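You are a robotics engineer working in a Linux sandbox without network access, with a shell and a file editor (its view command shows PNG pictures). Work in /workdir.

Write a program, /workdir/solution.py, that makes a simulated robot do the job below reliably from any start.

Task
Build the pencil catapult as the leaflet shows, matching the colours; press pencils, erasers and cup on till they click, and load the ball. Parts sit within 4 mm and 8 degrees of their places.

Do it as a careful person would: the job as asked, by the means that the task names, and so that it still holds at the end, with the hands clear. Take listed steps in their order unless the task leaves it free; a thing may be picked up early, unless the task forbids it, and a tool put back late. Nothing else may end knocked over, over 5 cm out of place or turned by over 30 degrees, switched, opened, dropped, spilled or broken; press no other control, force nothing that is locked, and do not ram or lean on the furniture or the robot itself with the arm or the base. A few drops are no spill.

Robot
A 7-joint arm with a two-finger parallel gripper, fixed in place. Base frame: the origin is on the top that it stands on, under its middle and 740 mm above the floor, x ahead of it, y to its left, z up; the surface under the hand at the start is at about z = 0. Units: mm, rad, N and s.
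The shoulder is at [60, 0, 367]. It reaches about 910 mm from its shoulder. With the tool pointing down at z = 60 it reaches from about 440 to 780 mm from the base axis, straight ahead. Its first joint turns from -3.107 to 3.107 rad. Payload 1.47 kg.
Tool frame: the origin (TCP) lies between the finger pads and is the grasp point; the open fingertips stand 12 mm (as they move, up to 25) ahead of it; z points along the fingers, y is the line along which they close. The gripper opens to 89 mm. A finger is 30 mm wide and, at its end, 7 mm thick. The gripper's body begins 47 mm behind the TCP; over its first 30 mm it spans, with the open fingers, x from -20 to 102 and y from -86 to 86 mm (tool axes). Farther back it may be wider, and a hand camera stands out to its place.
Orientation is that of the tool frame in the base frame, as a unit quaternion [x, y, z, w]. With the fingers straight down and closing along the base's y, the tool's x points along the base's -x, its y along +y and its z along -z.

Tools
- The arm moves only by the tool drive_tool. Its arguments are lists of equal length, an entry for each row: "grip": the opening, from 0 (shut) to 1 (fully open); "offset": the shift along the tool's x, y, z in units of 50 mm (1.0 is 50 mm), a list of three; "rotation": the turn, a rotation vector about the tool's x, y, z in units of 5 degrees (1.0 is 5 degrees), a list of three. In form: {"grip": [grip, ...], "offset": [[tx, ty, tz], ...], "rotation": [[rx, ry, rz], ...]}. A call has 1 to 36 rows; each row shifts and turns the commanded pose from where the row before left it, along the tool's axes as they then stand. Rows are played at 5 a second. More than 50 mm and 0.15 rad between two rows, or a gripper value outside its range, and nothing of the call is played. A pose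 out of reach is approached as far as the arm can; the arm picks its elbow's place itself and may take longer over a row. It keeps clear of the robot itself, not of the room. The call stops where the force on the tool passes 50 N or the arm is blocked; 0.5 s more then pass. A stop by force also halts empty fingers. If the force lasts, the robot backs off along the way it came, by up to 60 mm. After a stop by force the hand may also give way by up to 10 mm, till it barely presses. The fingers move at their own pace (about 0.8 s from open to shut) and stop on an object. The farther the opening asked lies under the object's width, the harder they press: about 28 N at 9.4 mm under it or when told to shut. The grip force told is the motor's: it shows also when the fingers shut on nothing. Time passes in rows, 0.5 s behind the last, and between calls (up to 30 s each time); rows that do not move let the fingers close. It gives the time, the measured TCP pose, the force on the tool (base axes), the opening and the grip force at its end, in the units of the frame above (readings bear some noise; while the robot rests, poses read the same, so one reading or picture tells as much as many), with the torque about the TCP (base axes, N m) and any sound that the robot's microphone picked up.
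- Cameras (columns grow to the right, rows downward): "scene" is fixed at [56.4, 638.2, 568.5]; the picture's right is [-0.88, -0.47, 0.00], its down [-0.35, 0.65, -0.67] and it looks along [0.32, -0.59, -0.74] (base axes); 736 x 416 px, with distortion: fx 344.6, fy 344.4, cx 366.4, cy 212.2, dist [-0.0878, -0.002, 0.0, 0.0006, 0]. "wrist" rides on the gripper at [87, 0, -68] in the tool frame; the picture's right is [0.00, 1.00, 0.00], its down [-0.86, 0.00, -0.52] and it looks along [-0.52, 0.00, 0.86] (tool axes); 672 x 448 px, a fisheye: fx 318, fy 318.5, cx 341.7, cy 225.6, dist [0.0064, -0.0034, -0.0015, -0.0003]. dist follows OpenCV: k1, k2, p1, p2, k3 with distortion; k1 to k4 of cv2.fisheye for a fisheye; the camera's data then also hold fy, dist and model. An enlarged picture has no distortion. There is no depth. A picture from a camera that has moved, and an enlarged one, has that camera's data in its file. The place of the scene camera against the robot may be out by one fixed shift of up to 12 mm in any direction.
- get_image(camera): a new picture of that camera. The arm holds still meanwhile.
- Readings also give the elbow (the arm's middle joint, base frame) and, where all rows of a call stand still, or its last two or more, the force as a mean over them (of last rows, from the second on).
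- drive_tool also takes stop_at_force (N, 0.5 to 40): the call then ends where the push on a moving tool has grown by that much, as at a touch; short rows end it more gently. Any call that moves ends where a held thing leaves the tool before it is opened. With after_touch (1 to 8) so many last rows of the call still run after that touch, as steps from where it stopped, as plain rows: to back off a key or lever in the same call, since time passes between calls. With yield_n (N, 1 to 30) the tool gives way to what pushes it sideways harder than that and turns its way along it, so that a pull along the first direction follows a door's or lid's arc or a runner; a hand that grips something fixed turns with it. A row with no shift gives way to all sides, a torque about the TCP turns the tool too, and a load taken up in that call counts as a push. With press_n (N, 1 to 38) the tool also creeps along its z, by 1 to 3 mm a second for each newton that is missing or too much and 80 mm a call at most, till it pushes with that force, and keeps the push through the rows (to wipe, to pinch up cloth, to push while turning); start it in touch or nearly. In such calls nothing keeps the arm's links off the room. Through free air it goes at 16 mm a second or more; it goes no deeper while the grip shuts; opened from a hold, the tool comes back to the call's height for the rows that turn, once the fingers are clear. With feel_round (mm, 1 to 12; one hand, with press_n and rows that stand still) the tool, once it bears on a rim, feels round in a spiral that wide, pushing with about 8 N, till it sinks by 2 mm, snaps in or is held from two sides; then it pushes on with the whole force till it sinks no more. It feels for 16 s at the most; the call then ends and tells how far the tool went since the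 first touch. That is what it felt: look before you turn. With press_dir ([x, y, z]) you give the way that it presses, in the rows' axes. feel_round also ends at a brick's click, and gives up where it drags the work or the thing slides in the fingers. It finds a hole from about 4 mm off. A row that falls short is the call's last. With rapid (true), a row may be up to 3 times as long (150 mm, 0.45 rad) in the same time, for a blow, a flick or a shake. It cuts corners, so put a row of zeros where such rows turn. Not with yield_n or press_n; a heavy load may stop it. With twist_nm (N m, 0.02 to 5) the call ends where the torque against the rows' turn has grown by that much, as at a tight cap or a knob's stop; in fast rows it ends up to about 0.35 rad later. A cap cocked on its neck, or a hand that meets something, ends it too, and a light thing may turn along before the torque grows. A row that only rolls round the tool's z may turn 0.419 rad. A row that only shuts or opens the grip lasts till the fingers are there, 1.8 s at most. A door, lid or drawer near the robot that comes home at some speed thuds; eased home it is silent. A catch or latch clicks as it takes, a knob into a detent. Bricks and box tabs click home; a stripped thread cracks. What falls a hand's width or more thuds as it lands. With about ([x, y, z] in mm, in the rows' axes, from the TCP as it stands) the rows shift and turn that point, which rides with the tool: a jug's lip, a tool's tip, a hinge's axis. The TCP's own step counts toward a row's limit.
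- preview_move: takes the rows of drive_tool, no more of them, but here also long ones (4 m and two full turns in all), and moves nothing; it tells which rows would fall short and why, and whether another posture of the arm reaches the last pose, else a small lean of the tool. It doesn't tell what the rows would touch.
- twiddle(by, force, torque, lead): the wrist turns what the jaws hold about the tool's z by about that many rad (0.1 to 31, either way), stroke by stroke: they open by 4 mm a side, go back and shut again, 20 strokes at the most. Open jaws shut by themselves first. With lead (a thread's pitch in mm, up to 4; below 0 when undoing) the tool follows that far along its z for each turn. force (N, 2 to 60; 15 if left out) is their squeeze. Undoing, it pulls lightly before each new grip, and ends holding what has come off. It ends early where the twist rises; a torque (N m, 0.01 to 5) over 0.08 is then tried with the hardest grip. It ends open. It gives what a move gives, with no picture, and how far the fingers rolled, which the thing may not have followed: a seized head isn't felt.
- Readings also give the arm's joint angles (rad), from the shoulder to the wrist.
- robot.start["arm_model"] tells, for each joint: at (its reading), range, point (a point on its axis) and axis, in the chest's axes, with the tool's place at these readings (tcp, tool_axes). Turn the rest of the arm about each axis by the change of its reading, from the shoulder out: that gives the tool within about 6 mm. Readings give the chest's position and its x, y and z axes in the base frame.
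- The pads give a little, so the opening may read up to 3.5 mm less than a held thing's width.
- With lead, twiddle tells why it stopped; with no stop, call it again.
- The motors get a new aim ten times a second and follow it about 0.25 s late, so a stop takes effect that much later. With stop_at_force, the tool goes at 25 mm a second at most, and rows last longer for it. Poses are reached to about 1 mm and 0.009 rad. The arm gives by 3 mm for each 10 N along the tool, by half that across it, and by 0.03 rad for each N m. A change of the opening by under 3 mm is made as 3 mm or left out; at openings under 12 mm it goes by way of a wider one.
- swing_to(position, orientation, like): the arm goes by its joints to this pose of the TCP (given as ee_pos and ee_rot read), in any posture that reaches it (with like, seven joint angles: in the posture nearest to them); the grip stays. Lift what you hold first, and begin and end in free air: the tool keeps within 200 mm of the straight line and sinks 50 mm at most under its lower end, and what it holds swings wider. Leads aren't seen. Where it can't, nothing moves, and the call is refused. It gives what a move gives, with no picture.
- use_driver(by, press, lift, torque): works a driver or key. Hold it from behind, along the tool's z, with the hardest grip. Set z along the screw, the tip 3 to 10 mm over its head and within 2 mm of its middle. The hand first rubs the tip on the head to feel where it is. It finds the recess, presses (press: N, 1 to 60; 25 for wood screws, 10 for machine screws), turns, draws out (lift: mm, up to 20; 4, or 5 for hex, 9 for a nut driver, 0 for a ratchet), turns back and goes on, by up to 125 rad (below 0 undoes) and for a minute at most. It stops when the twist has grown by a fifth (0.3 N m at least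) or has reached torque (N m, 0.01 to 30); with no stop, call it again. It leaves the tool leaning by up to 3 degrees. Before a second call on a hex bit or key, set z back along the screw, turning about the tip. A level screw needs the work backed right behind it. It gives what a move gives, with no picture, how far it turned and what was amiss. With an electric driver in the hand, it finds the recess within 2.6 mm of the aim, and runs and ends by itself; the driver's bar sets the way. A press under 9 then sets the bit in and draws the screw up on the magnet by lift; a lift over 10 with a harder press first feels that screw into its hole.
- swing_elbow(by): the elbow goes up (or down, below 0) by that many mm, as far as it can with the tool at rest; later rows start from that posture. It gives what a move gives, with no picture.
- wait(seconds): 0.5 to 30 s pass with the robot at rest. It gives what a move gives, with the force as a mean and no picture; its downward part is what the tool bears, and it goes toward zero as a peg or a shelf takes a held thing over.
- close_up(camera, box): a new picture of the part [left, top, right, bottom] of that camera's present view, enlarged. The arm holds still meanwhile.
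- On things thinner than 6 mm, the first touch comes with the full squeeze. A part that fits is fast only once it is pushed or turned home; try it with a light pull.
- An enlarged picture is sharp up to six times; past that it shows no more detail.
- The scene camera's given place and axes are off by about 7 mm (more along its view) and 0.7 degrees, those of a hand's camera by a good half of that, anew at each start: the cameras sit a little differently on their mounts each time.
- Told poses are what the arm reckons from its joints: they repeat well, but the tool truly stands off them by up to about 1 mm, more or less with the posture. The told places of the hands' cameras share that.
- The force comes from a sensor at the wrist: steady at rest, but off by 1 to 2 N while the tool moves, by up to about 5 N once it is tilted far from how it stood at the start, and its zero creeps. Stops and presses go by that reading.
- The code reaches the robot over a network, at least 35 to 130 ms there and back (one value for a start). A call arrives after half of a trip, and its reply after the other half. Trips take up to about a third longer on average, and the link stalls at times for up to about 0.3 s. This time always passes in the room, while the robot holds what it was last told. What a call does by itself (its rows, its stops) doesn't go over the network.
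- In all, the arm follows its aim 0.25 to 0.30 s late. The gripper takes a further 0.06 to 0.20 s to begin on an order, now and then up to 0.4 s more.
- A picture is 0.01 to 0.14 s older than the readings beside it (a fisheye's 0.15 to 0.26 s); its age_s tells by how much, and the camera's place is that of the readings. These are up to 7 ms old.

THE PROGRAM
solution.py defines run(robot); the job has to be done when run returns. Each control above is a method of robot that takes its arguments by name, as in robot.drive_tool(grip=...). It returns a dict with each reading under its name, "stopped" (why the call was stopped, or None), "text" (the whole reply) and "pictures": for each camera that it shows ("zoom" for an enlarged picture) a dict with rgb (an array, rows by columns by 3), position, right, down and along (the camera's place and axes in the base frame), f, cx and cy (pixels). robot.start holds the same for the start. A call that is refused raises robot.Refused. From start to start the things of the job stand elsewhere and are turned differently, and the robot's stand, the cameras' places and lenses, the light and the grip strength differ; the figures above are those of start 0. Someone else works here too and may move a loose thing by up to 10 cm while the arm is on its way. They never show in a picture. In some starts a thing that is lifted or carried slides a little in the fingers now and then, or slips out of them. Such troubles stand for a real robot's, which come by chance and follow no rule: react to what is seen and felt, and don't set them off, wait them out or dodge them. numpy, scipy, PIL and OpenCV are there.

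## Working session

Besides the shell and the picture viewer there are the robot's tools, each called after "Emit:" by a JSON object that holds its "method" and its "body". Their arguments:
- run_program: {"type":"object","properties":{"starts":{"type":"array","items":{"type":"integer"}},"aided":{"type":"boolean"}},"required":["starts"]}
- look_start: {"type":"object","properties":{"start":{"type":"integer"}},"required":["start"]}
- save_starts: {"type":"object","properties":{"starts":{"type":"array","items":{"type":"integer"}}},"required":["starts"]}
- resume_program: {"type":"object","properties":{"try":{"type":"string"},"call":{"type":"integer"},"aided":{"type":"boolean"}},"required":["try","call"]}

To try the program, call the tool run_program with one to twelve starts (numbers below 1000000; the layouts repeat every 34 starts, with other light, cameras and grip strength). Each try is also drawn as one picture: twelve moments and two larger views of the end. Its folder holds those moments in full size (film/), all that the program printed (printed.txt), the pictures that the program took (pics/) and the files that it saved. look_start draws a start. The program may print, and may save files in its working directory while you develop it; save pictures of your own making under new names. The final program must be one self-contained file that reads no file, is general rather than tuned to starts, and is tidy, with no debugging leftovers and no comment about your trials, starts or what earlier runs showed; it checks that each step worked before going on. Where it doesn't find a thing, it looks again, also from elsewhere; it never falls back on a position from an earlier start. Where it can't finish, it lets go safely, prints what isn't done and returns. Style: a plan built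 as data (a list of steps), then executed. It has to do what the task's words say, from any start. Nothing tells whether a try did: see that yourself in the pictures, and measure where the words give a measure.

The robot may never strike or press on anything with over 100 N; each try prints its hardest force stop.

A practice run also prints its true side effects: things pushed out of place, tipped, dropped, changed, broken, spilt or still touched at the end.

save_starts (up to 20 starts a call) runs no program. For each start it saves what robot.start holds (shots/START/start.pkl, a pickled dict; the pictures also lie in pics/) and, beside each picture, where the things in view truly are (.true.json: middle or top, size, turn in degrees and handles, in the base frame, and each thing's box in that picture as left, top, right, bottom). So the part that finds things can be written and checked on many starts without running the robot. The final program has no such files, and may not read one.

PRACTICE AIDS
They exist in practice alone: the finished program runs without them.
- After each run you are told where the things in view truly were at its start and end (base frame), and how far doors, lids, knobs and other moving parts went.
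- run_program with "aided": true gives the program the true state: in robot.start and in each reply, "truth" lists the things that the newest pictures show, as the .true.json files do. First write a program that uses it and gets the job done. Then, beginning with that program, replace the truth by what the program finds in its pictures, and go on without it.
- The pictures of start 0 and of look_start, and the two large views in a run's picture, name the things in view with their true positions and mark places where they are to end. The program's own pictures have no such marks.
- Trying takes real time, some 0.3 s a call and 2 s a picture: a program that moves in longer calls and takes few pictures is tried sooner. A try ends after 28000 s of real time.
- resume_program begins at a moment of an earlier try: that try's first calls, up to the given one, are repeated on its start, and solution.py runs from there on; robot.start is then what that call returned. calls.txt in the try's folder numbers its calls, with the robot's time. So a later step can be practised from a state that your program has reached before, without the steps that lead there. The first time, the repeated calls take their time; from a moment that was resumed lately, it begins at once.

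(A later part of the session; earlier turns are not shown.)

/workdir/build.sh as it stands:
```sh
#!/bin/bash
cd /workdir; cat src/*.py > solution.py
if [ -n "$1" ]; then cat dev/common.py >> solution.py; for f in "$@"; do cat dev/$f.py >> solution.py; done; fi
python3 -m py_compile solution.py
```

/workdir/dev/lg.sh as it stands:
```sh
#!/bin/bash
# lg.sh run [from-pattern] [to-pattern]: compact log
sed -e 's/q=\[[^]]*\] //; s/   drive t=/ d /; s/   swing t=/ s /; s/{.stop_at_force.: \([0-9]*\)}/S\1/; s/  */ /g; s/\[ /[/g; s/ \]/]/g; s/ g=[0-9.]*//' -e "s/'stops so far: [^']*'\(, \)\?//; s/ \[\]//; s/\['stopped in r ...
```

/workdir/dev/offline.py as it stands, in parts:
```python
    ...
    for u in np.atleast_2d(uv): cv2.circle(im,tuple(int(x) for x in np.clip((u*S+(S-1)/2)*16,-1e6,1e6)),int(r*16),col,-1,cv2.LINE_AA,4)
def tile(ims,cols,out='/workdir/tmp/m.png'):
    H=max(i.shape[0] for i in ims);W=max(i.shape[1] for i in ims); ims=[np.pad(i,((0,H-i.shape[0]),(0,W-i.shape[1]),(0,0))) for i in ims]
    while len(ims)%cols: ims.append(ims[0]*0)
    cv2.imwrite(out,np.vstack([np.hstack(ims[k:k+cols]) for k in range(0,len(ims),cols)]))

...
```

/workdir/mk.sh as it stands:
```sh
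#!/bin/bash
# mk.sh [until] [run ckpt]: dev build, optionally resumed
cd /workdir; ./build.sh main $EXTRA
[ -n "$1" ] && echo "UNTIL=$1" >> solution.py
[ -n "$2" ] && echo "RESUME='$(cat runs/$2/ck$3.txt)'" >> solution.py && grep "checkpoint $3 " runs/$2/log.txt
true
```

```bash
cd /workdir && W=170 dev/lg.sh 029_start39 "blue eraser on its" "green eraser on its" | grep -v "^ s \|^ d " | head -50
```

```text
## step 7, blue eraser on its pencil
 plan REGRIP to [-260. 355. 8.][-0. -1. 0.] blue eraser at [-57. -135. 19.] axis [-0.87 0.5 0.] c=12.6 op=51.5 pick z[0.06 0.11 -0.99] place z[0.13 -0. -0.99] x[-0.99 0. 
 fit#63 measure blue eraser v[81, 83] sup=0.98/0.97 n=93 d=[-0.09 -0.22 0.57] [-1.28 -2.21 0.27] at [-41.18 -144.54 20.48]
 fit#64 measure blue eraser v[81, 83] sup=0.59/0.58 n=90 d=[3.66 -2.04 1.53] [-2.36 -4.08 1.24] at [-69.2 -128.55 19.15]
 plan REGRIP to [-260. 355. 8.][-0. -1. 0.] blue eraser at [-57. -135. 20.] axis [-0.87 0.5 -0.04] c=12.2 op=24.4 pick z[0.05 0.27 -0.96] place z[-0. -0.13 -0.99] x[0. 0.
 fit#65 measure blue eraser v[84, 86] sup=0.95/0.92 n=89 d=[-0.37 -0.22 -0.53] [1.25 2.08 -1.12] at [-41.72 -145.07 19.17]
 fit#66 measure blue eraser v[84, 86] sup=0.64/0.63 n=76 d=[4.58 -3.13 -0.54] [1.3 2.17 -1.09] at [-68.1 -129.26 19.13]
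 plan REGRIP to [-260. 355. 8.][-0. -1. 0.] blue eraser at [-57. -136. 19.] axis [-0.86 0.51 -0.] c=12.5 op=51.5 pick z[0.07 0.11 -0.99] place z[0.13 -0. -0.99] x[-0.99 0
 fit#67 measure blue eraser v[87, 89] sup=0.99/0.98 n=93 d=[0.69 0.27 0.23] [-0.55 -0.91 1.] at [-40.87 -144.52 19.75]
 fit#68 measure blue eraser v[87, 89] sup=0.53/0.47 n=90 d=[3.51 -1.58 0.17] [-0.15 -0.25 2.73] at [-69.96 -128.68 19.19]
 fit#69 measure blue eraser v[90, 91] sup=0.97/0.94 n=96 d=[-0.36 -0.6 -0.25] [0.6 0.99 -1.26] at [-41.43 -145.48 19.12]
 fit#70 measure blue eraser v[90, 91] sup=0.61/0.59 n=84 d=[2.95 -2.55 -0.25] [0.6 0.99 -1.17] at [-69.38 -128.58 19.13]
 TROUBLE no hold serves for the blue eraser
 plan REGRIP to [-260. 355. 8.][-0. -1. 0.] blue eraser at [-57. -136. 19.] axis [-0.86 0.52 0.] c=12.5 op=51.5 pick z[0.07 0.11 -0.99] place z[0.13 -0. -0.99] x[-0.99 -0
 fit#71 measure blue eraser v[92, 94] sup=0.99/0.98 n=93 d=[0.32 0.37 0.07] [-0.17 -0.28 0.54] at [-41.02 -144.96 19.29]
 fit#72 measure blue eraser v[92, 94] sup=0.60/0.56 n=89 d=[4.04 -1.68 0.38] [-0.86 -1.42 1.15] at [-68.81 -128.6 18.97]
 fit#73 measure_hold blue eraser v[95] sup=0.17/0.17 n=29 d=[-0.06 -0.14 0.1] [0.02 0. -0.11] at [-259.81 372.99 66.38]
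 fit#74 measure_hold blue eraser v[95] sup=1.00/1.00 n=32 d=[1.48 -0.26 2.] [-0.19 -0. 0.1] at [-261.02 372.94 64.37]
 plan blue eraser at [-260. 355. 7.] axis [0. -1. -0.] c=6.8 op=31.4 pick z[-0. 0.71 -0.7] place z[-0.5 -0.5 -0.71] x[0.5 0.5 -0.71] held [4. -0. 38.] 0.8s
 fit#75 measure blue eraser v[96, 98] sup=1.00/1.00 n=70 d=[0.94 -0.39 0.96] [-0.18 0. -1.48] at [-259.01 373.25 8.17]
 fit#76 measure blue eraser v[96, 98] sup=0.68/0.66 n=70 d=[1.01 0.12 0.96] [-0.19 0. -1.08] at [-259.73 337.27 8.18]
 fit#77 measure_hold blue eraser v[99] sup=1.00/1.00 n=16 d=[0.68 0.16 0.52] [0.08 0.74 -0.08] at [36.22 -52.8 142.06]
 fit#78 measure_hold blue eraser v[99] sup=1.00/1.00 n=17 d=[1.02 0.14 0.81] [0.11 -0.98 -0.11] at [35.79 -53.18 142.06]
 fit#79 height_over_seat blue eraser v[100] sup=1.00/1.00 n=45 d=[0.17 -0.07 0.06] [0.03 0.06 0.] at [36.15 -53.06 92.36]
== checkpoint 14 call 437 t=724.7
```

```bash
cd /workdir && ./build.sh && cp solution.py bak/solution030.py && wc -l solution.py && grep -n "open(\|pickle\|log(" solution.py | head
```

```text
2352 solution.py
721:# The ranges of log(red / green), log(blue / green) and log(brightness / that of the base's top).
736:    logs = np.log(rgb + 4)
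737:    level = logs.mean(-1, keepdims=True) - np.log(140)
```

Emit:
{"method": "run_program", "body": {"starts": [32,33,68,69,70,71,72,73,74,75,76,77]}}

```text
start 32: the program ran to its end; ended at 916 s after 650 calls; force stops 0; side effects: none; picture: runs/030_start32/film.png
truly, at the start (base frame, mm): black spacer tube middle [248.0, 369.0, 29.0], turned 152.0 degrees; black spacer tube middle [437.0, -148.0, 29.0], turned 112.0 degrees; black spacer tube middle [448.0, -94.0, 29.0], turned 93.0 degrees; black spacer tube middle [339.0, 522.0, 29.0], turned 75.0 degrees; notched bearing block middle [440.0, 280.0, 20.0], turned 117.0 degrees; white keeper bar middle [283.0, 400.0, 24.0], turned -90.0 degrees; notched bearing block middle [435.0, 148.0, 20.0], turned 87.0 degrees; white keeper bar middle [283.0, -10.0, 24.0], turned -90.0 degrees; throwing arm middle [216.0, 199.0, 30.0], turned -90.0 degrees; cork ball middle [286.0, -144.0, 22.0], turned -74.0 degrees; red jumbo pencil middle [428.0, 375.0, 63.0], turned -90.0 degrees; red cap eraser middle [238.0, -72.0, 19.0], turned 141.0 degrees; yellow jumbo pencil middle [428.0, 15.0, 63.0], turned -90.0 degrees; yellow cap eraser middle [166.0, 417.0, 19.0], turned 35.0 degrees; green jumbo pencil middle [428.0, -45.0, 63.0], turned -90.0 degrees; green cap eraser middle [173.0, 361.0, 19.0], turned -20.0 degrees
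truly, at the end (base frame, mm): black spacer tube middle [297.0, 199.0, 47.0], turned 73.0 degrees; black spacer tube middle [298.0, 143.0, 47.0], turned 34.0 degrees; black spacer tube middle [370.0, 199.0, 47.0], turned -34.0 degrees; notched bearing block middle [297.0, 171.0, 74.0], turned 91.0 degrees; white keeper bar middle [297.0, 171.0, 87.0], turned -91.0 degrees; notched bearing block middle [370.0, 170.0, 74.0], turned 89.0 degrees; white keeper bar middle [369.0, 170.0, 87.0], turned -90.0 degrees; throwing arm middle [333.0, 196.0, 80.0], turned -91.0 degrees; cork ball middle [336.0, 282.0, 104.0], turned -36.0 degrees; red cap eraser middle [297.0, 198.0, 111.0], turned 75.0 degrees; yellow cap eraser middle [297.0, 142.0, 111.0], turned 150.0 degrees; green cap eraser middle [369.0, 198.0, 111.0], turned 15.0 degrees; blue cap eraser middle [369.0, 142.0, 111.0], turned 105.0 degrees; orange throwing cup middle [334.0, 281.0, 94.0], turned -122.0 degrees; catapult base middle [333.0, 195.0, 42.0], turned -90.0 degrees; catapult kit board middle [313.0, 195.0, 16.0], turned -90.0 degrees
Trying again (step 5, throwing arm in the notches): the throwing arm did not come up: stopped in row 1: the held thing left the tool; the commanded pose is now the measured one.
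The catapult is built and loaded.

start 33: the program ran to its end; ended at 745 s after 515 calls; force stops 0; side effects: none; picture: runs/030_start33/film.png
truly, at the start (base frame, mm): black spacer tube middle [411.0, 735.0, 29.0], turned 156.0 degrees; black spacer tube middle [287.0, 60.0, 29.0], turned 170.0 degrees; black spacer tube middle [418.0, 30.0, 22.0], turned -167.0 degrees; black spacer tube middle [235.0, 567.0, 29.0], turned -178.0 degrees; notched bearing block middle [362.0, 561.0, 20.0], turned -2.0 degrees; white keeper bar middle [283.0, 600.0, 24.0], turned -90.0 degrees; notched bearing block middle [365.0, 224.0, 20.0], turned -35.0 degrees; white keeper bar middle [283.0, 190.0, 24.0], turned -90.0 degrees; throwing arm middle [216.0, 400.0, 30.0], turned -90.0 degrees; cork ball middle [359.0, 59.0, 22.0], turned -174.0 degrees; red jumbo pencil middle [428.0, 575.0, 63.0], turned -90.0 degrees; red cap eraser middle [227.0, 119.0, 19.0], turned -65.0 degrees; yellow jumbo pencil middle [428.0, 215.0, 63.0], turned -90.0 degrees; yellow cap eraser middle [186.0, 701.0, 19.0], turned 55.0 degrees; green jumbo pencil middle [428.0, 155.0, 63.0], turned -90.0 degrees; green cap eraser middle [137.0, 593.0, 8.0], turned 165.0 degrees
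truly, at the end (base frame, mm): black spacer tube middle [370.0, 399.0, 47.0], turned 15.0 degrees; black spacer tube middle [297.0, 399.0, 47.0], turned -179.0 degrees; notched bearing block middle [297.0, 371.0, 74.0], turned -90.0 degrees; white keeper bar middle [298.0, 371.0, 87.0], turned -91.0 degrees; notched bearing block middle [370.0, 371.0, 74.0], turned -90.0 degrees; white keeper bar middle [369.0, 370.0, 87.0], turned -90.0 degrees; throwing arm middle [334.0, 396.0, 80.0], turned -90.0 degrees; cork ball middle [334.0, 483.0, 103.0], turned -161.0 degrees; red cap eraser middle [297.0, 399.0, 111.0], turned -164.0 degrees; yellow cap eraser middle [297.0, 342.0, 111.0], turned 59.0 degrees; green cap eraser middle [369.0, 398.0, 111.0], turned 105.0 degrees; blue cap eraser middle [369.0, 342.0, 111.0], turned -165.0 degrees; orange throwing cup middle [334.0, 482.0, 94.0], turned -2.0 degrees; catapult base middle [333.0, 395.0, 42.0], turned -90.0 degrees; catapult kit board middle [313.0, 395.0, 16.0], turned -90.0 degrees; catapult leaflet middle [583.0, 395.0, 133.0], turned -90.0 degrees
The catapult is built and loaded.

start 68: the program ran to its end; ended at 823 s after 554 calls; force stops 0; side effects: none; picture: runs/030_start68/film.png
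truly, at the start (base frame, mm): black spacer tube middle [402.0, 741.0, 29.0], turned -25.0 degrees; black spacer tube middle [271.0, 56.0, 29.0], turned 95.0 degrees; black spacer tube middle [461.0, 143.0, 29.0], turned -24.0 degrees; black spacer tube middle [245.0, 617.0, 29.0], turned -145.0 degrees; notched bearing block middle [370.0, 608.0, 20.0], turned 74.0 degrees; white keeper bar middle [283.0, 600.0, 24.0], turned -90.0 degrees; notched bearing block middle [345.0, 213.0, 20.0], turned 68.0 degrees; white keeper bar middle [283.0, 190.0, 24.0], turned -90.0 degrees; throwing arm middle [216.0, 399.0, 30.0], turned -90.0 degrees; cork ball middle [312.0, 88.0, 22.0], turned -179.0 degrees; red jumbo pencil middle [428.0, 575.0, 63.0], turned -90.0 degrees; red cap eraser middle [196.0, 182.0, 19.0], turned 151.0 degrees; yellow jumbo pencil middle [428.0, 215.0, 63.0], turned -90.0 degrees; yellow cap eraser middle [211.0, 676.0, 19.0], turned -98.0 degrees; green jumbo pencil middle [428.0, 155.0, 63.0], turned -90.0 degrees; green cap eraser middle [205.0, 552.0, 19.0], turned -15.0 degrees
truly, at the end (base frame, mm): black spacer tube middle [297.0, 399.0, 47.0], turned -156.0 degrees; black spacer tube middle [297.0, 342.0, 47.0], turned -126.0 degrees; black spacer tube middle [370.0, 342.0, 47.0], turned 167.0 degrees; black spacer tube middle [369.0, 398.0, 47.0], turned 175.0 degrees; notched bearing block middle [297.0, 371.0, 74.0], turned 90.0 degrees; white keeper bar middle [298.0, 371.0, 87.0], turned 89.0 degrees; notched bearing block middle [370.0, 371.0, 74.0], turned 90.0 degrees; white keeper bar middle [370.0, 371.0, 87.0], turned -89.0 degrees; throwing arm middle [333.0, 396.0, 80.0], turned -90.0 degrees; cork ball middle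 [332.0, 483.0, 104.0], turned -131.0 degrees; red cap eraser middle [297.0, 398.0, 111.0], turned 60.0 degrees; yellow cap eraser middle [297.0, 342.0, 111.0], turned 60.0 degrees; green cap eraser middle [369.0, 398.0, 111.0], turned 120.0 degrees; blue cap eraser middle [369.0, 342.0, 111.0], turned -165.0 degrees; orange throwing cup middle [333.0, 481.0, 94.0], turned 158.0 degrees; catapult base middle [333.0, 395.0, 42.0], turned -90.0 degrees
Trying again (step 7, blue eraser on its pencil): the blue eraser was not gripped.
Trying again (step 7, blue eraser on its pencil): the blue eraser is not where it was.
The catapult is built and loaded.

start 69: the program ran to its end; ended at 684 s after 502 calls; force stops 0; side effects: none; picture: runs/030_start69/film.png
truly, at the start (base frame, mm): black spacer tube middle [268.0, 711.0, 29.0], turned -116.0 degrees; black spacer tube middle [324.0, 80.0, 29.0], turned 150.0 degrees; black spacer tube middle [373.0, 60.0, 29.0], turned -113.0 degrees; black spacer tube middle [290.0, 755.0, 18.0], turned -36.0 degrees; notched bearing block middle [384.0, 345.0, 20.0], turned 103.0 degrees; white keeper bar middle [233.0, 600.0, 24.0], turned -90.0 degrees; notched bearing block middle [308.0, 190.0, 20.0], turned -90.0 degrees; white keeper bar middle [233.0, 190.0, 24.0], turned -90.0 degrees; throwing arm middle [166.0, 400.0, 30.0], turned -90.0 degrees; cork ball middle [229.0, 52.0, 22.0], turned -170.0 degrees; red jumbo pencil middle [378.0, 575.0, 63.0], turned -90.0 degrees; red cap eraser middle [210.0, 120.0, 19.0], turned 172.0 degrees; yellow jumbo pencil middle [378.0, 215.0, 63.0], turned -90.0 degrees; yellow cap eraser middle [66.0, 676.0, 8.0], turned 179.0 degrees; green jumbo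 pencil middle [378.0, 155.0, 63.0], turned -90.0 degrees; green cap eraser middle [116.0, 586.0, 19.0], turned 168.0 degrees
truly, at the end (base frame, mm): black spacer tube middle [319.0, 399.0, 47.0], turned -170.0 degrees; black spacer tube middle [319.0, 343.0, 47.0], turned 128.0 degrees; black spacer tube middle [247.0, 343.0, 47.0], turned -22.0 degrees; black spacer tube middle [247.0, 399.0, 47.0], turned 160.0 degrees; notched bearing block middle [320.0, 372.0, 74.0], turned 90.0 degrees; white keeper bar middle [247.0, 372.0, 87.0], turned -90.0 degrees; notched bearing block middle [248.0, 372.0, 74.0], turned -90.0 degrees; white keeper bar middle [319.0, 372.0, 87.0], turned -90.0 degrees; throwing arm middle [284.0, 396.0, 80.0], turned -90.0 degrees; cork ball middle [283.0, 480.0, 103.0], turned -157.0 degrees; red cap eraser middle [247.0, 399.0, 111.0], turned 119.0 degrees; yellow cap eraser middle [247.0, 343.0, 111.0], turned 180.0 degrees; green cap eraser middle [319.0, 399.0, 111.0], turned -161.0 degrees; blue cap eraser middle [319.0, 343.0, 111.0], turned -59.0 degrees; orange throwing cup middle [284.0, 481.0, 94.0], turned 165.0 degrees; catapult base middle [283.0, 396.0, 42.0], turned -90.0 degrees
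The catapult is built and loaded.

start 70: the program ran to its end; ended at 731 s after 549 calls; force stops 0; side effects: none; picture: runs/030_start70/film.png
truly, at the start (base frame, mm): black spacer tube middle [497.0, 578.0, 8.0], turned 96.0 degrees; black spacer tube middle [502.0, 51.0, 8.0], turned 92.0 degrees; black spacer tube middle [345.0, -70.0, 21.0], turned 176.0 degrees; black spacer tube middle [389.0, 611.0, 29.0], turned 158.0 degrees; notched bearing block middle [358.0, 500.0, 20.0], turned -90.0 degrees; white keeper bar middle [283.0, 500.0, 24.0], turned -90.0 degrees; notched bearing block middle [350.0, 125.0, 20.0], turned -54.0 degrees; white keeper bar middle [283.0, 90.0, 24.0], turned -90.0 degrees; throwing arm middle [216.0, 300.0, 30.0], turned -90.0 degrees; cork ball middle [291.0, -12.0, 22.0], turned 59.0 degrees; red jumbo pencil middle [428.0, 475.0, 63.0], turned -90.0 degrees; red cap eraser middle [222.0, 24.0, 19.0], turned 89.0 degrees; yellow jumbo pencil middle [428.0, 115.0, 63.0], turned -90.0 degrees; yellow cap eraser middle [215.0, 617.0, 19.0], turned -54.0 degrees; green jumbo pencil middle [428.0, 55.0, 63.0], turned -90.0 degrees; green cap eraser middle [140.0, 478.0, 8.0], turned 153.0 degrees
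truly, at the end (base frame, mm): black spacer tube middle [369.0, 299.0, 47.0], turned 179.0 degrees; black spacer tube middle [297.0, 299.0, 47.0], turned -123.0 degrees; notched bearing block middle [297.0, 272.0, 74.0], turned -91.0 degrees; white keeper bar middle [296.0, 271.0, 87.0], turned -91.0 degrees; notched bearing block middle [369.0, 271.0, 74.0], turned 88.0 degrees; white keeper bar middle [369.0, 270.0, 87.0], turned -90.0 degrees; throwing arm middle [334.0, 296.0, 80.0], turned -91.0 degrees; cork ball middle [334.0, 382.0, 103.0], turned 118.0 degrees; red cap eraser middle [297.0, 299.0, 111.0], turned -30.0 degrees; yellow cap eraser middle [297.0, 243.0, 111.0], turned 30.0 degrees; green cap eraser middle [369.0, 298.0, 111.0], turned 16.0 degrees; blue cap eraser middle [369.0, 242.0, 111.0], turned 31.0 degrees; orange throwing cup middle [335.0, 382.0, 94.0], turned 107.0 degrees; catapult base middle [333.0, 295.0, 42.0], turned -90.0 degrees; catapult kit board middle [313.0, 295.0, 16.0], turned -90.0 degrees; catapult leaflet middle [583.0, 295.0, 133.0], turned -90.0 degrees
The catapult is built and loaded.

start 71: the program ran to its end; ended at 1020 s after 715 calls; force stops 0; side effects: none; picture: runs/030_start71/film.png
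truly, at the start (base frame, mm): black spacer tube middle [320.0, 575.0, 8.0], turned -2.0 degrees; black spacer tube middle [417.0, -169.0, 22.0], turned -65.0 degrees; black spacer tube middle [302.0, -77.0, 29.0], turned 63.0 degrees; black spacer tube middle [243.0, 388.0, 29.0], turned -90.0 degrees; notched bearing block middle [350.0, 405.0, 20.0], turned -70.0 degrees; white keeper bar middle [283.0, 400.0, 24.0], turned -90.0 degrees; notched bearing block middle [358.0, -10.0, 20.0], turned -90.0 degrees; white keeper bar middle [283.0, -10.0, 24.0], turned -90.0 degrees; throwing arm middle [216.0, 200.0, 30.0], turned -90.0 degrees; cork ball middle [308.0, -176.0, 11.0], turned -179.0 degrees; red jumbo pencil middle [428.0, 375.0, 63.0], turned -90.0 degrees; red cap eraser middle [194.0, -22.0, 19.0], turned -97.0 degrees; yellow jumbo pencil middle [428.0, 15.0, 63.0], turned -90.0 degrees; yellow cap eraser middle [202.0, 472.0, 19.0], turned -140.0 degrees; green jumbo pencil middle [428.0, -45.0, 63.0], turned -90.0 degrees; green cap eraser middle [151.0, 367.0, 13.0], turned -180.0 degrees
truly, at the end (base frame, mm): black spacer tube middle [369.0, 198.0, 47.0], turned -89.0 degrees; black spacer tube middle [296.0, 199.0, 47.0], turned 120.0 degrees; notched bearing block middle [297.0, 171.0, 74.0], turned -90.0 degrees; white keeper bar middle [297.0, 171.0, 87.0], turned -90.0 degrees; notched bearing block middle [369.0, 171.0, 74.0], turned 90.0 degrees; white keeper bar middle [369.0, 171.0, 87.0], turned -90.0 degrees; throwing arm middle [335.0, 196.0, 80.0], turned -90.0 degrees; cork ball middle [333.0, 283.0, 104.0], turned -45.0 degrees; red cap eraser middle [297.0, 198.0, 111.0], turned 90.0 degrees; yellow cap eraser middle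 [297.0, 142.0, 111.0], turned 30.0 degrees; green cap eraser middle [369.0, 198.0, 111.0], turned 30.0 degrees; blue cap eraser middle [369.0, 142.0, 111.0], turned 164.0 degrees; orange throwing cup middle [335.0, 282.0, 94.0], turned 97.0 degrees; catapult base middle [333.0, 195.0, 42.0], turned -90.0 degrees; catapult kit board middle [313.0, 195.0, 16.0], turned -90.0 degrees; catapult leaflet middle [583.0, 195.0, 133.0], turned -90.0 degrees
Trying again (step 3, tube on the red pencil): the tube is nowhere in sight.
Trying again (step 3, tube on the red pencil): the tube has slid too far in the fingers.
The catapult is built and loaded.

start 72: the program ran to its end; ended at 880 s after 562 calls; force stops 0; side effects: none; picture: runs/030_start72/film.png
truly, at the start (base frame, mm): black spacer tube middle [324.0, 560.0, 29.0], turned -57.0 degrees; black spacer tube middle [394.0, -25.0, 29.0], turned -15.0 degrees; black spacer tube middle [434.0, -74.0, 29.0], turned 12.0 degrees; black spacer tube middle [396.0, 480.0, 29.0], turned 144.0 degrees; notched bearing block middle [444.0, 331.0, 20.0], turned -94.0 degrees; white keeper bar middle [283.0, 450.0, 24.0], turned -90.0 degrees; notched bearing block middle [358.0, 40.0, 20.0], turned -90.0 degrees; white keeper bar middle [283.0, 40.0, 24.0], turned -90.0 degrees; throwing arm middle [216.0, 249.0, 30.0], turned -90.0 degrees; cork ball middle [311.0, -47.0, 22.0], turned -18.0 degrees; red jumbo pencil middle [428.0, 425.0, 63.0], turned -90.0 degrees; red cap eraser middle [242.0, 26.0, 19.0], turned -131.0 degrees; yellow jumbo pencil middle [428.0, 65.0, 63.0], turned -90.0 degrees; yellow cap eraser middle [196.0, 525.0, 19.0], turned 99.0 degrees; green jumbo pencil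 middle [428.0, 5.0, 63.0], turned -90.0 degrees; green cap eraser middle [195.0, 448.0, 19.0], turned 33.0 degrees
truly, at the end (base frame, mm): black spacer tube middle [298.0, 248.0, 47.0], turned -60.0 degrees; black spacer tube middle [369.0, 192.0, 47.0], turned -61.0 degrees; black spacer tube middle [298.0, 192.0, 47.0], turned -4.0 degrees; black spacer tube middle [369.0, 248.0, 47.0], turned 62.0 degrees; notched bearing block middle [370.0, 220.0, 74.0], turned -90.0 degrees; white keeper bar middle [297.0, 220.0, 87.0], turned -90.0 degrees; notched bearing block middle [298.0, 220.0, 74.0], turned -90.0 degrees; white keeper bar middle [369.0, 220.0, 87.0], turned 90.0 degrees; throwing arm middle [334.0, 244.0, 80.0], turned -90.0 degrees; cork ball middle [333.0, 332.0, 104.0], turned 49.0 degrees; red cap eraser middle [297.0, 248.0, 111.0], turned 60.0 degrees; yellow cap eraser middle [297.0, 192.0, 111.0], turned 166.0 degrees; green cap eraser middle [369.0, 248.0, 111.0], turned 45.0 degrees; blue cap eraser middle [369.0, 192.0, 111.0], turned 76.0 degrees; orange throwing cup middle [334.0, 330.0, 94.0], turned 109.0 degrees; catapult base middle [333.0, 245.0, 42.0], turned -90.0 degrees
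The catapult is built and loaded.

start 73: the program ran to its end; ended at 828 s after 541 calls; force stops 0; side effects: none; picture: runs/030_start73/film.png
truly, at the start (base frame, mm): black spacer tube middle [456.0, 524.0, 29.0], turned -172.0 degrees; black spacer tube middle [453.0, -70.0, 29.0], turned 17.0 degrees; black spacer tube middle [392.0, 9.0, 29.0], turned 178.0 degrees; black spacer tube middle [266.0, 559.0, 29.0], turned -157.0 degrees; notched bearing block middle [358.0, 450.0, 20.0], turned -90.0 degrees; white keeper bar middle [283.0, 450.0, 24.0], turned -90.0 degrees; notched bearing block middle [333.0, 38.0, 20.0], turned 104.0 degrees; white keeper bar middle [283.0, 40.0, 24.0], turned -90.0 degrees; throwing arm middle [216.0, 250.0, 30.0], turned -90.0 degrees; cork ball middle [359.0, -92.0, 22.0], turned -58.0 degrees; red jumbo pencil middle [428.0, 425.0, 63.0], turned -90.0 degrees; red cap eraser middle [243.0, -6.0, 19.0], turned 131.0 degrees; yellow jumbo pencil middle [428.0, 65.0, 63.0], turned -90.0 degrees; yellow cap eraser middle [132.0, 505.0, 8.0], turned 46.0 degrees; green jumbo pencil middle [428.0, 5.0, 63.0], turned -90.0 degrees; green cap eraser middle [129.0, 395.0, 8.0], turned 127.0 degrees
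truly, at the end (base frame, mm): notched bearing block middle [298.0, 220.0, 74.0], turned -89.0 degrees; white keeper bar middle [298.0, 220.0, 87.0], turned -90.0 degrees; notched bearing block middle [370.0, 220.0, 74.0], turned -90.0 degrees; white keeper bar middle [369.0, 221.0, 87.0], turned -90.0 degrees; throwing arm middle [333.0, 245.0, 80.0], turned -90.0 degrees; cork ball middle [331.0, 330.0, 104.0], turned -53.0 degrees; red cap eraser middle [297.0, 248.0, 111.0], turned 89.0 degrees; yellow cap eraser middle [297.0, 192.0, 111.0], turned 166.0 degrees; green cap eraser middle [369.0, 248.0, 111.0], turned -179.0 degrees; blue cap eraser middle [369.0, 192.0, 111.0], turned 75.0 degrees; orange throwing cup middle [334.0, 330.0, 94.0], turned -111.0 degrees; catapult base middle [333.0, 245.0, 42.0], turned -90.0 degrees; catapult kit board middle [313.0, 245.0, 16.0], turned -90.0 degrees; catapult leaflet middle [583.0, 245.0, 133.0], turned -90.0 degrees
Trying again (step 7, blue eraser on its pencil): no hold serves for the blue eraser.
The catapult is built and loaded.

start 74: the program ran to its end; ended at 755 s after 566 calls; force stops 0; side effects: none; picture: runs/030_start74/film.png
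truly, at the start (base frame, mm): black spacer tube middle [260.0, 671.0, 8.0], turned 63.0 degrees; black spacer tube middle [458.0, 35.0, 29.0], turned -128.0 degrees; black spacer tube middle [457.0, -9.0, 29.0], turned -28.0 degrees; black spacer tube middle [325.0, 586.0, 29.0], turned 167.0 degrees; notched bearing block middle [441.0, 245.0, 20.0], turned 78.0 degrees; white keeper bar middle [283.0, 500.0, 24.0], turned -90.0 degrees; notched bearing block middle [358.0, 90.0, 20.0], turned -90.0 degrees; white keeper bar middle [283.0, 90.0, 24.0], turned -90.0 degrees; throwing arm middle [216.0, 300.0, 30.0], turned -90.0 degrees; cork ball middle [327.0, -20.0, 22.0], turned -152.0 degrees; red jumbo pencil middle [428.0, 475.0, 63.0], turned -90.0 degrees; red cap eraser middle [226.0, 70.0, 19.0], turned 175.0 degrees; yellow jumbo pencil middle [428.0, 115.0, 63.0], turned -90.0 degrees; yellow cap eraser middle [109.0, 561.0, 8.0], turned 147.0 degrees; green jumbo pencil middle [428.0, 55.0, 63.0], turned -90.0 degrees; green cap eraser middle [110.0, 486.0, 8.0], turned 78.0 degrees
truly, at the end (base frame, mm): black spacer tube middle [298.0, 297.0, 47.0], turned 74.0 degrees; black spacer tube middle [369.0, 242.0, 47.0], turned -125.0 degrees; black spacer tube middle [297.0, 241.0, 47.0], turned -59.0 degrees; black spacer tube middle [369.0, 299.0, 47.0], turned -179.0 degrees; notched bearing block middle [370.0, 269.0, 74.0], turned 90.0 degrees; white keeper bar middle [297.0, 270.0, 87.0], turned -91.0 degrees; notched bearing block middle [297.0, 269.0, 74.0], turned -90.0 degrees; white keeper bar middle [370.0, 270.0, 87.0], turned -89.0 degrees; throwing arm middle [335.0, 294.0, 80.0], turned -90.0 degrees; cork ball middle [334.0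, 380.0, 103.0], turned -121.0 degrees; red cap eraser middle [297.0, 298.0, 111.0], turned 46.0 degrees; yellow cap eraser middle [297.0, 242.0, 111.0], turned 135.0 degrees; green cap eraser middle [369.0, 298.0, 111.0], turned 103.0 degrees; blue cap eraser middle [369.0, 242.0, 111.0], turned -34.0 degrees; orange throwing cup middle [334.0, 379.0, 94.0], turned 158.0 degrees; catapult base middle [333.0, 295.0, 42.0], turned -90.0 degrees
Trying again (step 8, cup on the arm's peg): the cup is not in its place.
The catapult is built and loaded.

start 75: the program ran to its end; ended at 806 s after 558 calls; force stops 0; side effects: none; picture: runs/030_start75/film.png
truly, at the start (base frame, mm): black spacer tube middle [461.0, 507.0, 29.0], turned 65.0 degrees; black spacer tube middle [461.0, -39.0, 29.0], turned 30.0 degrees; black spacer tube middle [406.0, -100.0, 29.0], turned -30.0 degrees; black spacer tube middle [264.0, 538.0, 29.0], turned -116.0 degrees; notched bearing block middle [358.0, 450.0, 20.0], turned -90.0 degrees; white keeper bar middle [283.0, 450.0, 24.0], turned -90.0 degrees; notched bearing block middle [452.0, 154.0, 20.0], turned 93.0 degrees; white keeper bar middle [283.0, 40.0, 24.0], turned -90.0 degrees; throwing arm middle [216.0, 250.0, 30.0], turned -90.0 degrees; cork ball middle [277.0, -89.0, 22.0], turned 52.0 degrees; red jumbo pencil middle [428.0, 425.0, 63.0], turned -90.0 degrees; red cap eraser middle [203.0, -32.0, 19.0], turned 41.0 degrees; yellow jumbo pencil middle [428.0, 65.0, 63.0], turned -90.0 degrees; yellow cap eraser middle [171.0, 516.0, 19.0], turned -25.0 degrees; green jumbo pencil middle [428.0, 5.0, 63.0], turned -90.0 degrees; green cap eraser middle [149.0, 436.0, 8.0], turned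 163.0 degrees
truly, at the end (base frame, mm): black spacer tube middle [368.0, 248.0, 47.0], turned -94.0 degrees; black spacer tube middle [297.0, 193.0, 47.0], turned -89.0 degrees; black spacer tube middle [296.0, 248.0, 47.0], turned 162.0 degrees; notched bearing block middle [297.0, 221.0, 74.0], turned -89.0 degrees; white keeper bar middle [297.0, 221.0, 87.0], turned -91.0 degrees; notched bearing block middle [369.0, 221.0, 74.0], turned 89.0 degrees; white keeper bar middle [368.0, 221.0, 87.0], turned -89.0 degrees; throwing arm middle [333.0, 246.0, 80.0], turned -90.0 degrees; cork ball middle [334.0, 329.0, 103.0], turned -49.0 degrees; red cap eraser middle [297.0, 248.0, 111.0], turned -150.0 degrees; yellow cap eraser middle [297.0, 192.0, 111.0], turned 120.0 degrees; green cap eraser middle [369.0, 248.0, 111.0], turned 75.0 degrees; blue cap eraser middle [369.0, 192.0, 111.0], turned 30.0 degrees; orange throwing cup middle [333.0, 331.0, 94.0], turned 115.0 degrees; catapult base middle [333.0, 245.0, 42.0], turned -90.0 degrees; catapult kit board middle [313.0, 245.0, 16.0], turned -90.0 degrees
Trying again (step 7, red eraser on its pencil): a swing was stopped: the held thing left the tool; the commanded pose is now the measured one.
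The catapult is built and loaded.

start 76: the program ran to its end; ended at 721 s after 519 calls; force stops 0; side effects: none; picture: runs/030_start76/film.png
truly, at the start (base frame, mm): black spacer tube middle [333.0, 728.0, 29.0], turned -172.0 degrees; black spacer tube middle [406.0, 57.0, 29.0], turned -176.0 degrees; black spacer tube middle [277.0, 47.0, 29.0], turned 176.0 degrees; black spacer tube middle [273.0, 659.0, 29.0], turned -126.0 degrees; notched bearing block middle [323.0, 562.0, 20.0], turned -79.0 degrees; white keeper bar middle [233.0, 600.0, 24.0], turned -90.0 degrees; notched bearing block middle [296.0, 228.0, 20.0], turned 83.0 degrees; white keeper bar middle [233.0, 190.0, 24.0], turned -90.0 degrees; throwing arm middle [166.0, 400.0, 30.0], turned -90.0 degrees; cork ball middle [322.0, 135.0, 22.0], turned 117.0 degrees; red jumbo pencil middle [378.0, 575.0, 63.0], turned -90.0 degrees; red cap eraser middle [174.0, 98.0, 19.0], turned 68.0 degrees; yellow jumbo pencil middle [378.0, 215.0, 63.0], turned -90.0 degrees; yellow cap eraser middle [189.0, 624.0, 19.0], turned -143.0 degrees; green jumbo pencil middle [378.0, 155.0, 63.0], turned -90.0 degrees; green cap eraser middle [153.0, 575.0, 30.0], turned -90.0 degrees
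truly, at the end (base frame, mm): black spacer tube middle [246.0, 398.0, 47.0], turned 98.0 degrees; black spacer tube middle [319.0, 398.0, 47.0], turned 155.0 degrees; notched bearing block middle [247.0, 369.0, 74.0], turned 90.0 degrees; white keeper bar middle [247.0, 370.0, 87.0], turned -90.0 degrees; notched bearing block middle [320.0, 369.0, 74.0], turned 90.0 degrees; white keeper bar middle [319.0, 370.0, 87.0], turned -90.0 degrees; throwing arm middle [284.0, 393.0, 80.0], turned -90.0 degrees; cork ball middle [286.0, 479.0, 103.0], turned 162.0 degrees; red cap eraser middle [247.0, 398.0, 111.0], turned 15.0 degrees; yellow cap eraser middle [247.0, 342.0, 111.0], turned 60.0 degrees; green cap eraser middle [319.0, 398.0, 111.0], turned -103.0 degrees; blue cap eraser middle [319.0, 342.0, 111.0], turned -166.0 degrees; orange throwing cup middle [284.0, 479.0, 94.0], turned -19.0 degrees; catapult base middle [283.0, 395.0, 42.0], turned -90.0 degrees; catapult kit board middle [263.0, 395.0, 16.0], turned -90.0 degrees; catapult leaflet middle [534.0, 449.0, 133.0], turned -90.0 degrees
The catapult is built and loaded.

start 77: the program ran to its end; ended at 722 s after 536 calls; force stops 0; side effects: none; picture: runs/030_start77/film.png
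truly, at the start (base frame, mm): black spacer tube middle [448.0, 674.0, 8.0], turned -7.0 degrees; black spacer tube middle [397.0, -69.0, 22.0], turned -72.0 degrees; black spacer tube middle [336.0, -33.0, 29.0], turned -68.0 degrees; black spacer tube middle [462.0, 578.0, 29.0], turned -146.0 degrees; notched bearing block middle [358.0, 500.0, 20.0], turned -90.0 degrees; white keeper bar middle [283.0, 500.0, 24.0], turned -90.0 degrees; notched bearing block middle [358.0, 90.0, 20.0], turned -90.0 degrees; white keeper bar middle [283.0, 90.0, 24.0], turned -90.0 degrees; throwing arm middle [216.0, 300.0, 30.0], turned -90.0 degrees; cork ball middle [296.0, -28.0, 22.0], turned 147.0 degrees; red jumbo pencil middle [428.0, 475.0, 63.0], turned -90.0 degrees; red cap eraser middle [216.0, -7.0, 19.0], turned 176.0 degrees; yellow jumbo pencil middle [428.0, 115.0, 63.0], turned -90.0 degrees; yellow cap eraser middle [190.0, 571.0, 19.0], turned 126.0 degrees; green jumbo pencil middle [428.0, 55.0, 63.0], turned -90.0 degrees; green cap eraser middle [203.0, 475.0, 30.0], turned -90.0 degrees
truly, at the end (base frame, mm): black spacer tube middle [297.0, 299.0, 47.0], turned 30.0 degrees; black spacer tube middle [370.0, 299.0, 47.0], turned 60.0 degrees; notched bearing block middle [297.0, 270.0, 74.0], turned -90.0 degrees; white keeper bar middle [297.0, 270.0, 87.0], turned -90.0 degrees; notched bearing block middle [370.0, 270.0, 74.0], turned -90.0 degrees; white keeper bar middle [369.0, 271.0, 87.0], turned -90.0 degrees; throwing arm middle [334.0, 295.0, 80.0], turned -89.0 degrees; cork ball middle [334.0, 379.0, 103.0], turned 178.0 degrees; red cap eraser middle [297.0, 299.0, 111.0], turned 60.0 degrees; green cap eraser middle [369.0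, 299.0, 111.0], turned -165.0 degrees; blue cap eraser middle [369.0, 243.0, 111.0], turned -58.0 degrees; orange throwing cup middle [333.0, 380.0, 94.0], turned -15.0 degrees; catapult base middle [333.0, 296.0, 42.0], turned -90.0 degrees; catapult kit board middle [313.0, 295.0, 16.0], turned -90.0 degrees; catapult leaflet middle [583.0, 295.0, 133.0], turned -90.0 degrees
The catapult is built and loaded.
```

```bash
cd /workdir; ls runs/030_start77 runs/030_start77/film; ls runs/030_start77/pics | tail -12; ls runs/030_start77/pics | wc -l
```

```text
runs/030_start77:
calls.txt
film
film.png
pics
printed.txt
solution.py

runs/030_start77/film:
00_0s.png
01_25s.png
02_84s.png
03_109s.png
04_136s.png
05_172s.png
06_224s.png
07_284s.png
08_356s.png
09_440s.png
10_597s.png
11_722s.png
561_zoom.json
561_zoom.png
573_zoom.json
573_zoom.png
574_zoom.json
574_zoom.png
575_zoom.json
575_zoom.png
580_zoom.json
580_zoom.png
581_zoom.json
581_zoom.png
244
```

View /workdir/runs/030_start77/film.png

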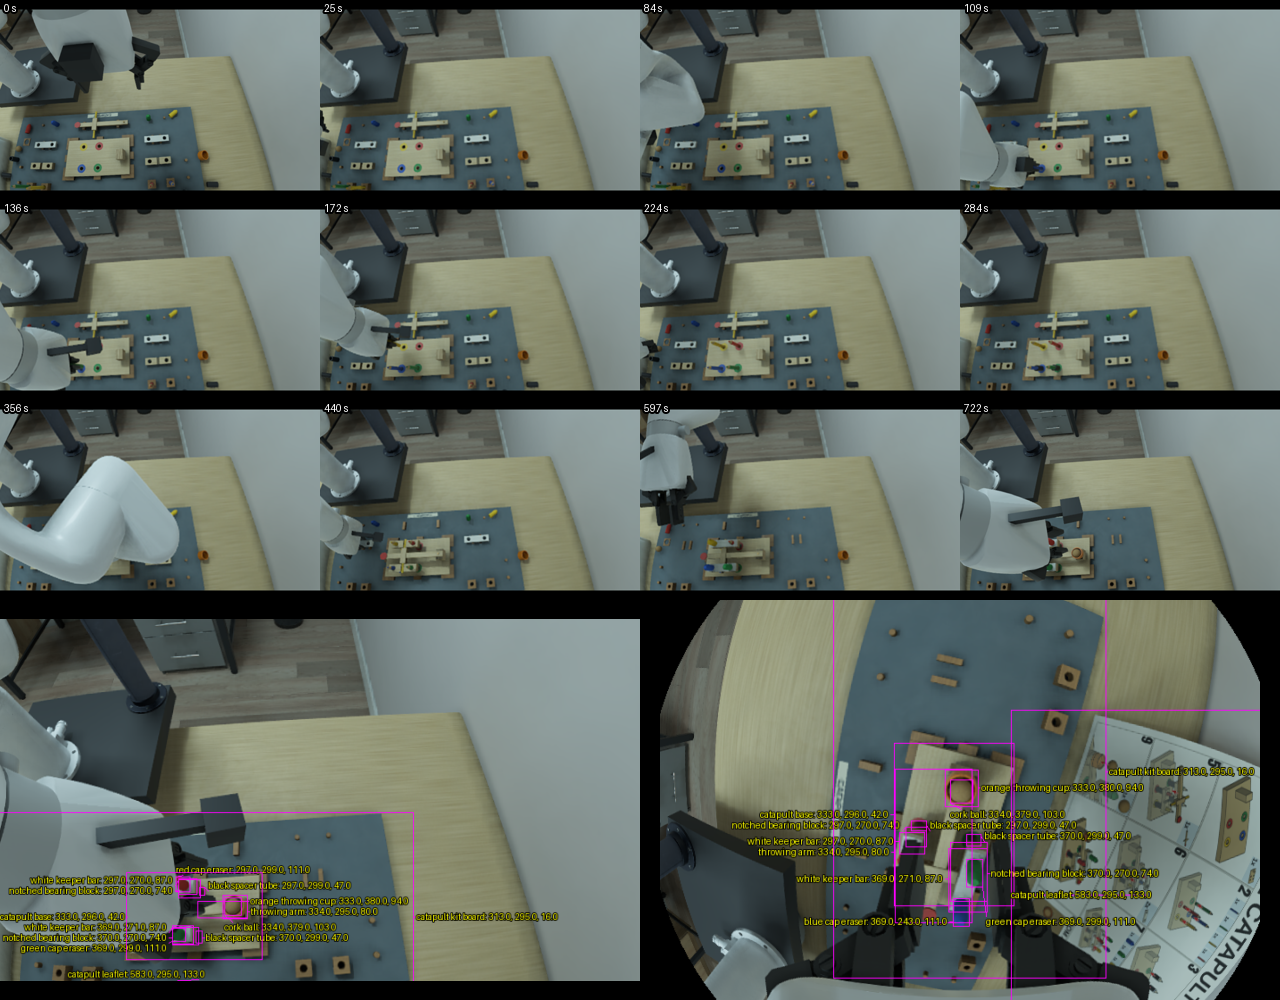

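```bash
cd /workdir && cat > tmp/fin.py <<'E'
import sys,glob,cv2,numpy as np
ims=[]
for spec in sys.argv[1:]:
    im=cv2.imread(spec); s=420/max(im.shape[:2]); im=cv2.resize(im,None,fx=s,fy=s,interpolation=cv2.INTER_AREA)
    im=(255*np.clip(im/220.,0,1)**0.75).astype(np.uint8); im=np.pad(im,((0,420-im.shape[0]),(0,420-im.shape[1]),(0,0)))
    cv2.putText(im,spec.split('/')[1][4:]+' '+spec.split('/')[-1][:-4],(4,14),0,0.5,(0,255,255),1); ims.append(im)
while len(ims)%4: ims.append(ims[0]*0)
cv2.imwrite('tmp/m.png',np.vstack([np.hstack(ims[k:k+4]) for k in range(0,len(ims),4)]))
E
python3 - <<'E'
import cv2,glob
for s,n in ((77,10),(73,9),(73,10),(71,10)):
    f=sorted(glob.glob(f'/workdir/runs/030_start{s}/film/*.png'))[n]; print(f,cv2.imread(f).shape)
E
grep -n "" runs/030_start77/calls.txt | tail -130 | grep -i "close_up\|get_image" | tail -22 | cut -c1-100
```

```text
/workdir/runs/030_start77/film/10_597s.png (400, 640, 3)
/workdir/runs/030_start73/film/09_532s.png (400, 640, 3)
/workdir/runs/030_start73/film/10_747s.png (400, 640, 3)
/workdir/runs/030_start71/film/10_901s.png (400, 640, 3)
434:434 603.2 s close_up
445:445 617.6 s close_up
455:455 632.8 s close_up
457:457 634.0 s get_image
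458:458 634.1 s close_up
469:469 648.7 s close_up
478:478 659.0 s close_up
481:481 662.3 s close_up
483:483 663.5 s get_image
484:484 663.6 s close_up
492:492 674.8 s close_up
493:493 674.9 s close_up
506:506 689.1 s close_up
507:507 689.2 s close_up
511:511 696.0 s close_up
513:513 697.4 s get_image
514:514 697.5 s close_up
524:524 711.2 s close_up
525:525 711.3 s close_up
526:526 711.4 s close_up
531:531 717.7 s close_up
532:532 717.8 s close_up
```

```bash
cd /workdir && python3 - <<'E'
import cv2,glob,numpy as np
def crop(f,box,s=3):
    im=cv2.imread(f); x0,y0,x1,y1=box; im=cv2.resize(im[y0:y1,x0:x1],None,fx=s,fy=s,interpolation=cv2.INTER_CUBIC); return (255*np.clip(im/220.,0,1)**0.75).astype(np.uint8)
a=crop(glob.glob('runs/030_start77/film/10_*')[0],(90,220,300,360))
cv2.imwrite('tmp/a.png',a)
E
python3 tmp/fin.py tmp/a.png/../a.png 2>/dev/null; ls runs/030_start77/pics/*.png | tail -34 | head -14 | tr '\n' ' '; python3 - <<'E'
import cv2,glob,numpy as np
ims=[cv2.resize(cv2.imread('/workdir/tmp/a.png'),(420,280))]
fs=sorted(glob.glob('/workdir/runs/030_start77/pics/*.png'))[-28:-20]
fs=fs[:7]+[f for s in (73,) for f in sorted(glob.glob(f'/workdir/runs/030_start{s}/film/*.png'))[7:11]]
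for f in fs:
    im=cv2.imread(f); s=min(420/im.shape[1],280/im.shape[0]); im=cv2.resize(im,None,fx=s,fy=s,interpolation=cv2.INTER_AREA); im=(255*np.clip(im/220.,0,1)**0.75).astype(np.uint8)
    im=np.pad(im,((0,280-im.shape[0]),(0,420-im.shape[1]),(0,0))); cv2.putText(im,f.split('/')[3][4:]+' '+f.split('/')[-1][:-4],(4,14),0,0.5,(0,255,255),1); ims.append(im)
cv2.imwrite('/workdir/tmp/m.png',np.vstack([np.hstack(ims[k:k+4]) for k in range(0,12,4)]))
E
```

```text
runs/030_start77/pics/421_zoom.png runs/030_start77/pics/423_wrist.png runs/030_start77/pics/424_zoom.png runs/030_start77/pics/433_zoom.png runs/030_start77/pics/443_zoom.png runs/030_start77/pics/446_zoom.png runs/030_start77/pics/448_wrist.png runs/030_start77/pics/449_zoom.png runs/030_start77/pics/460_zoom.png runs/030_start77/pics/470_zoom.png runs/030_start77/pics/476_zoom.png runs/030_start77/pics/478_wrist.png runs/030_start77/pics/479_zoom.png runs/030_start77/pics/490_zoom.png 
```

View /workdir/tmp/m.png

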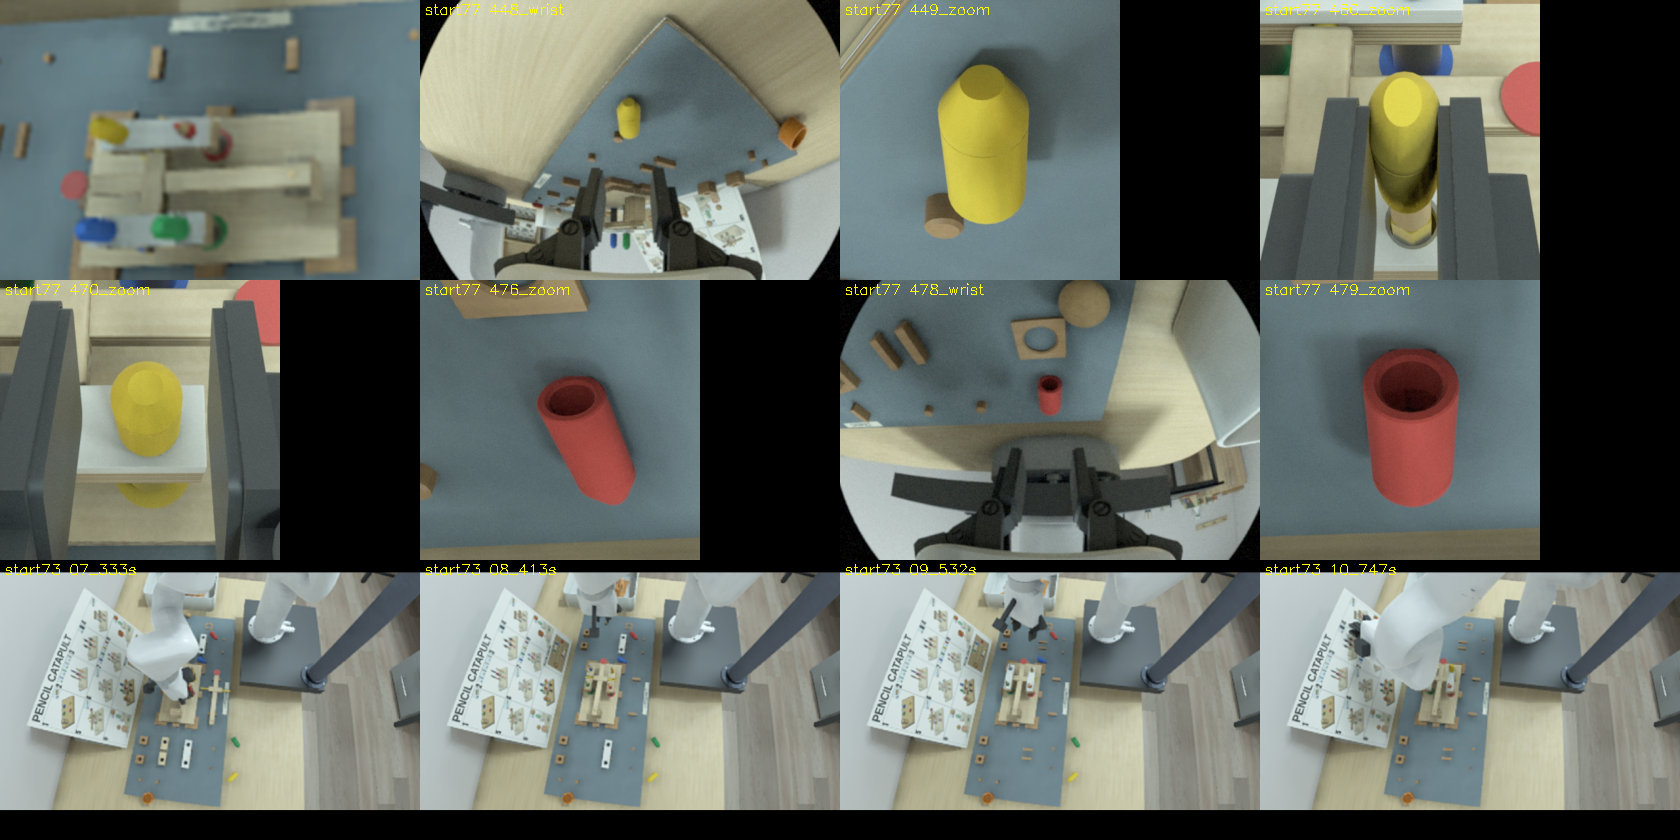

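```bash
cd /workdir && cp -r src bak/src030 && ./mk.sh
```

```text
(no output)
```

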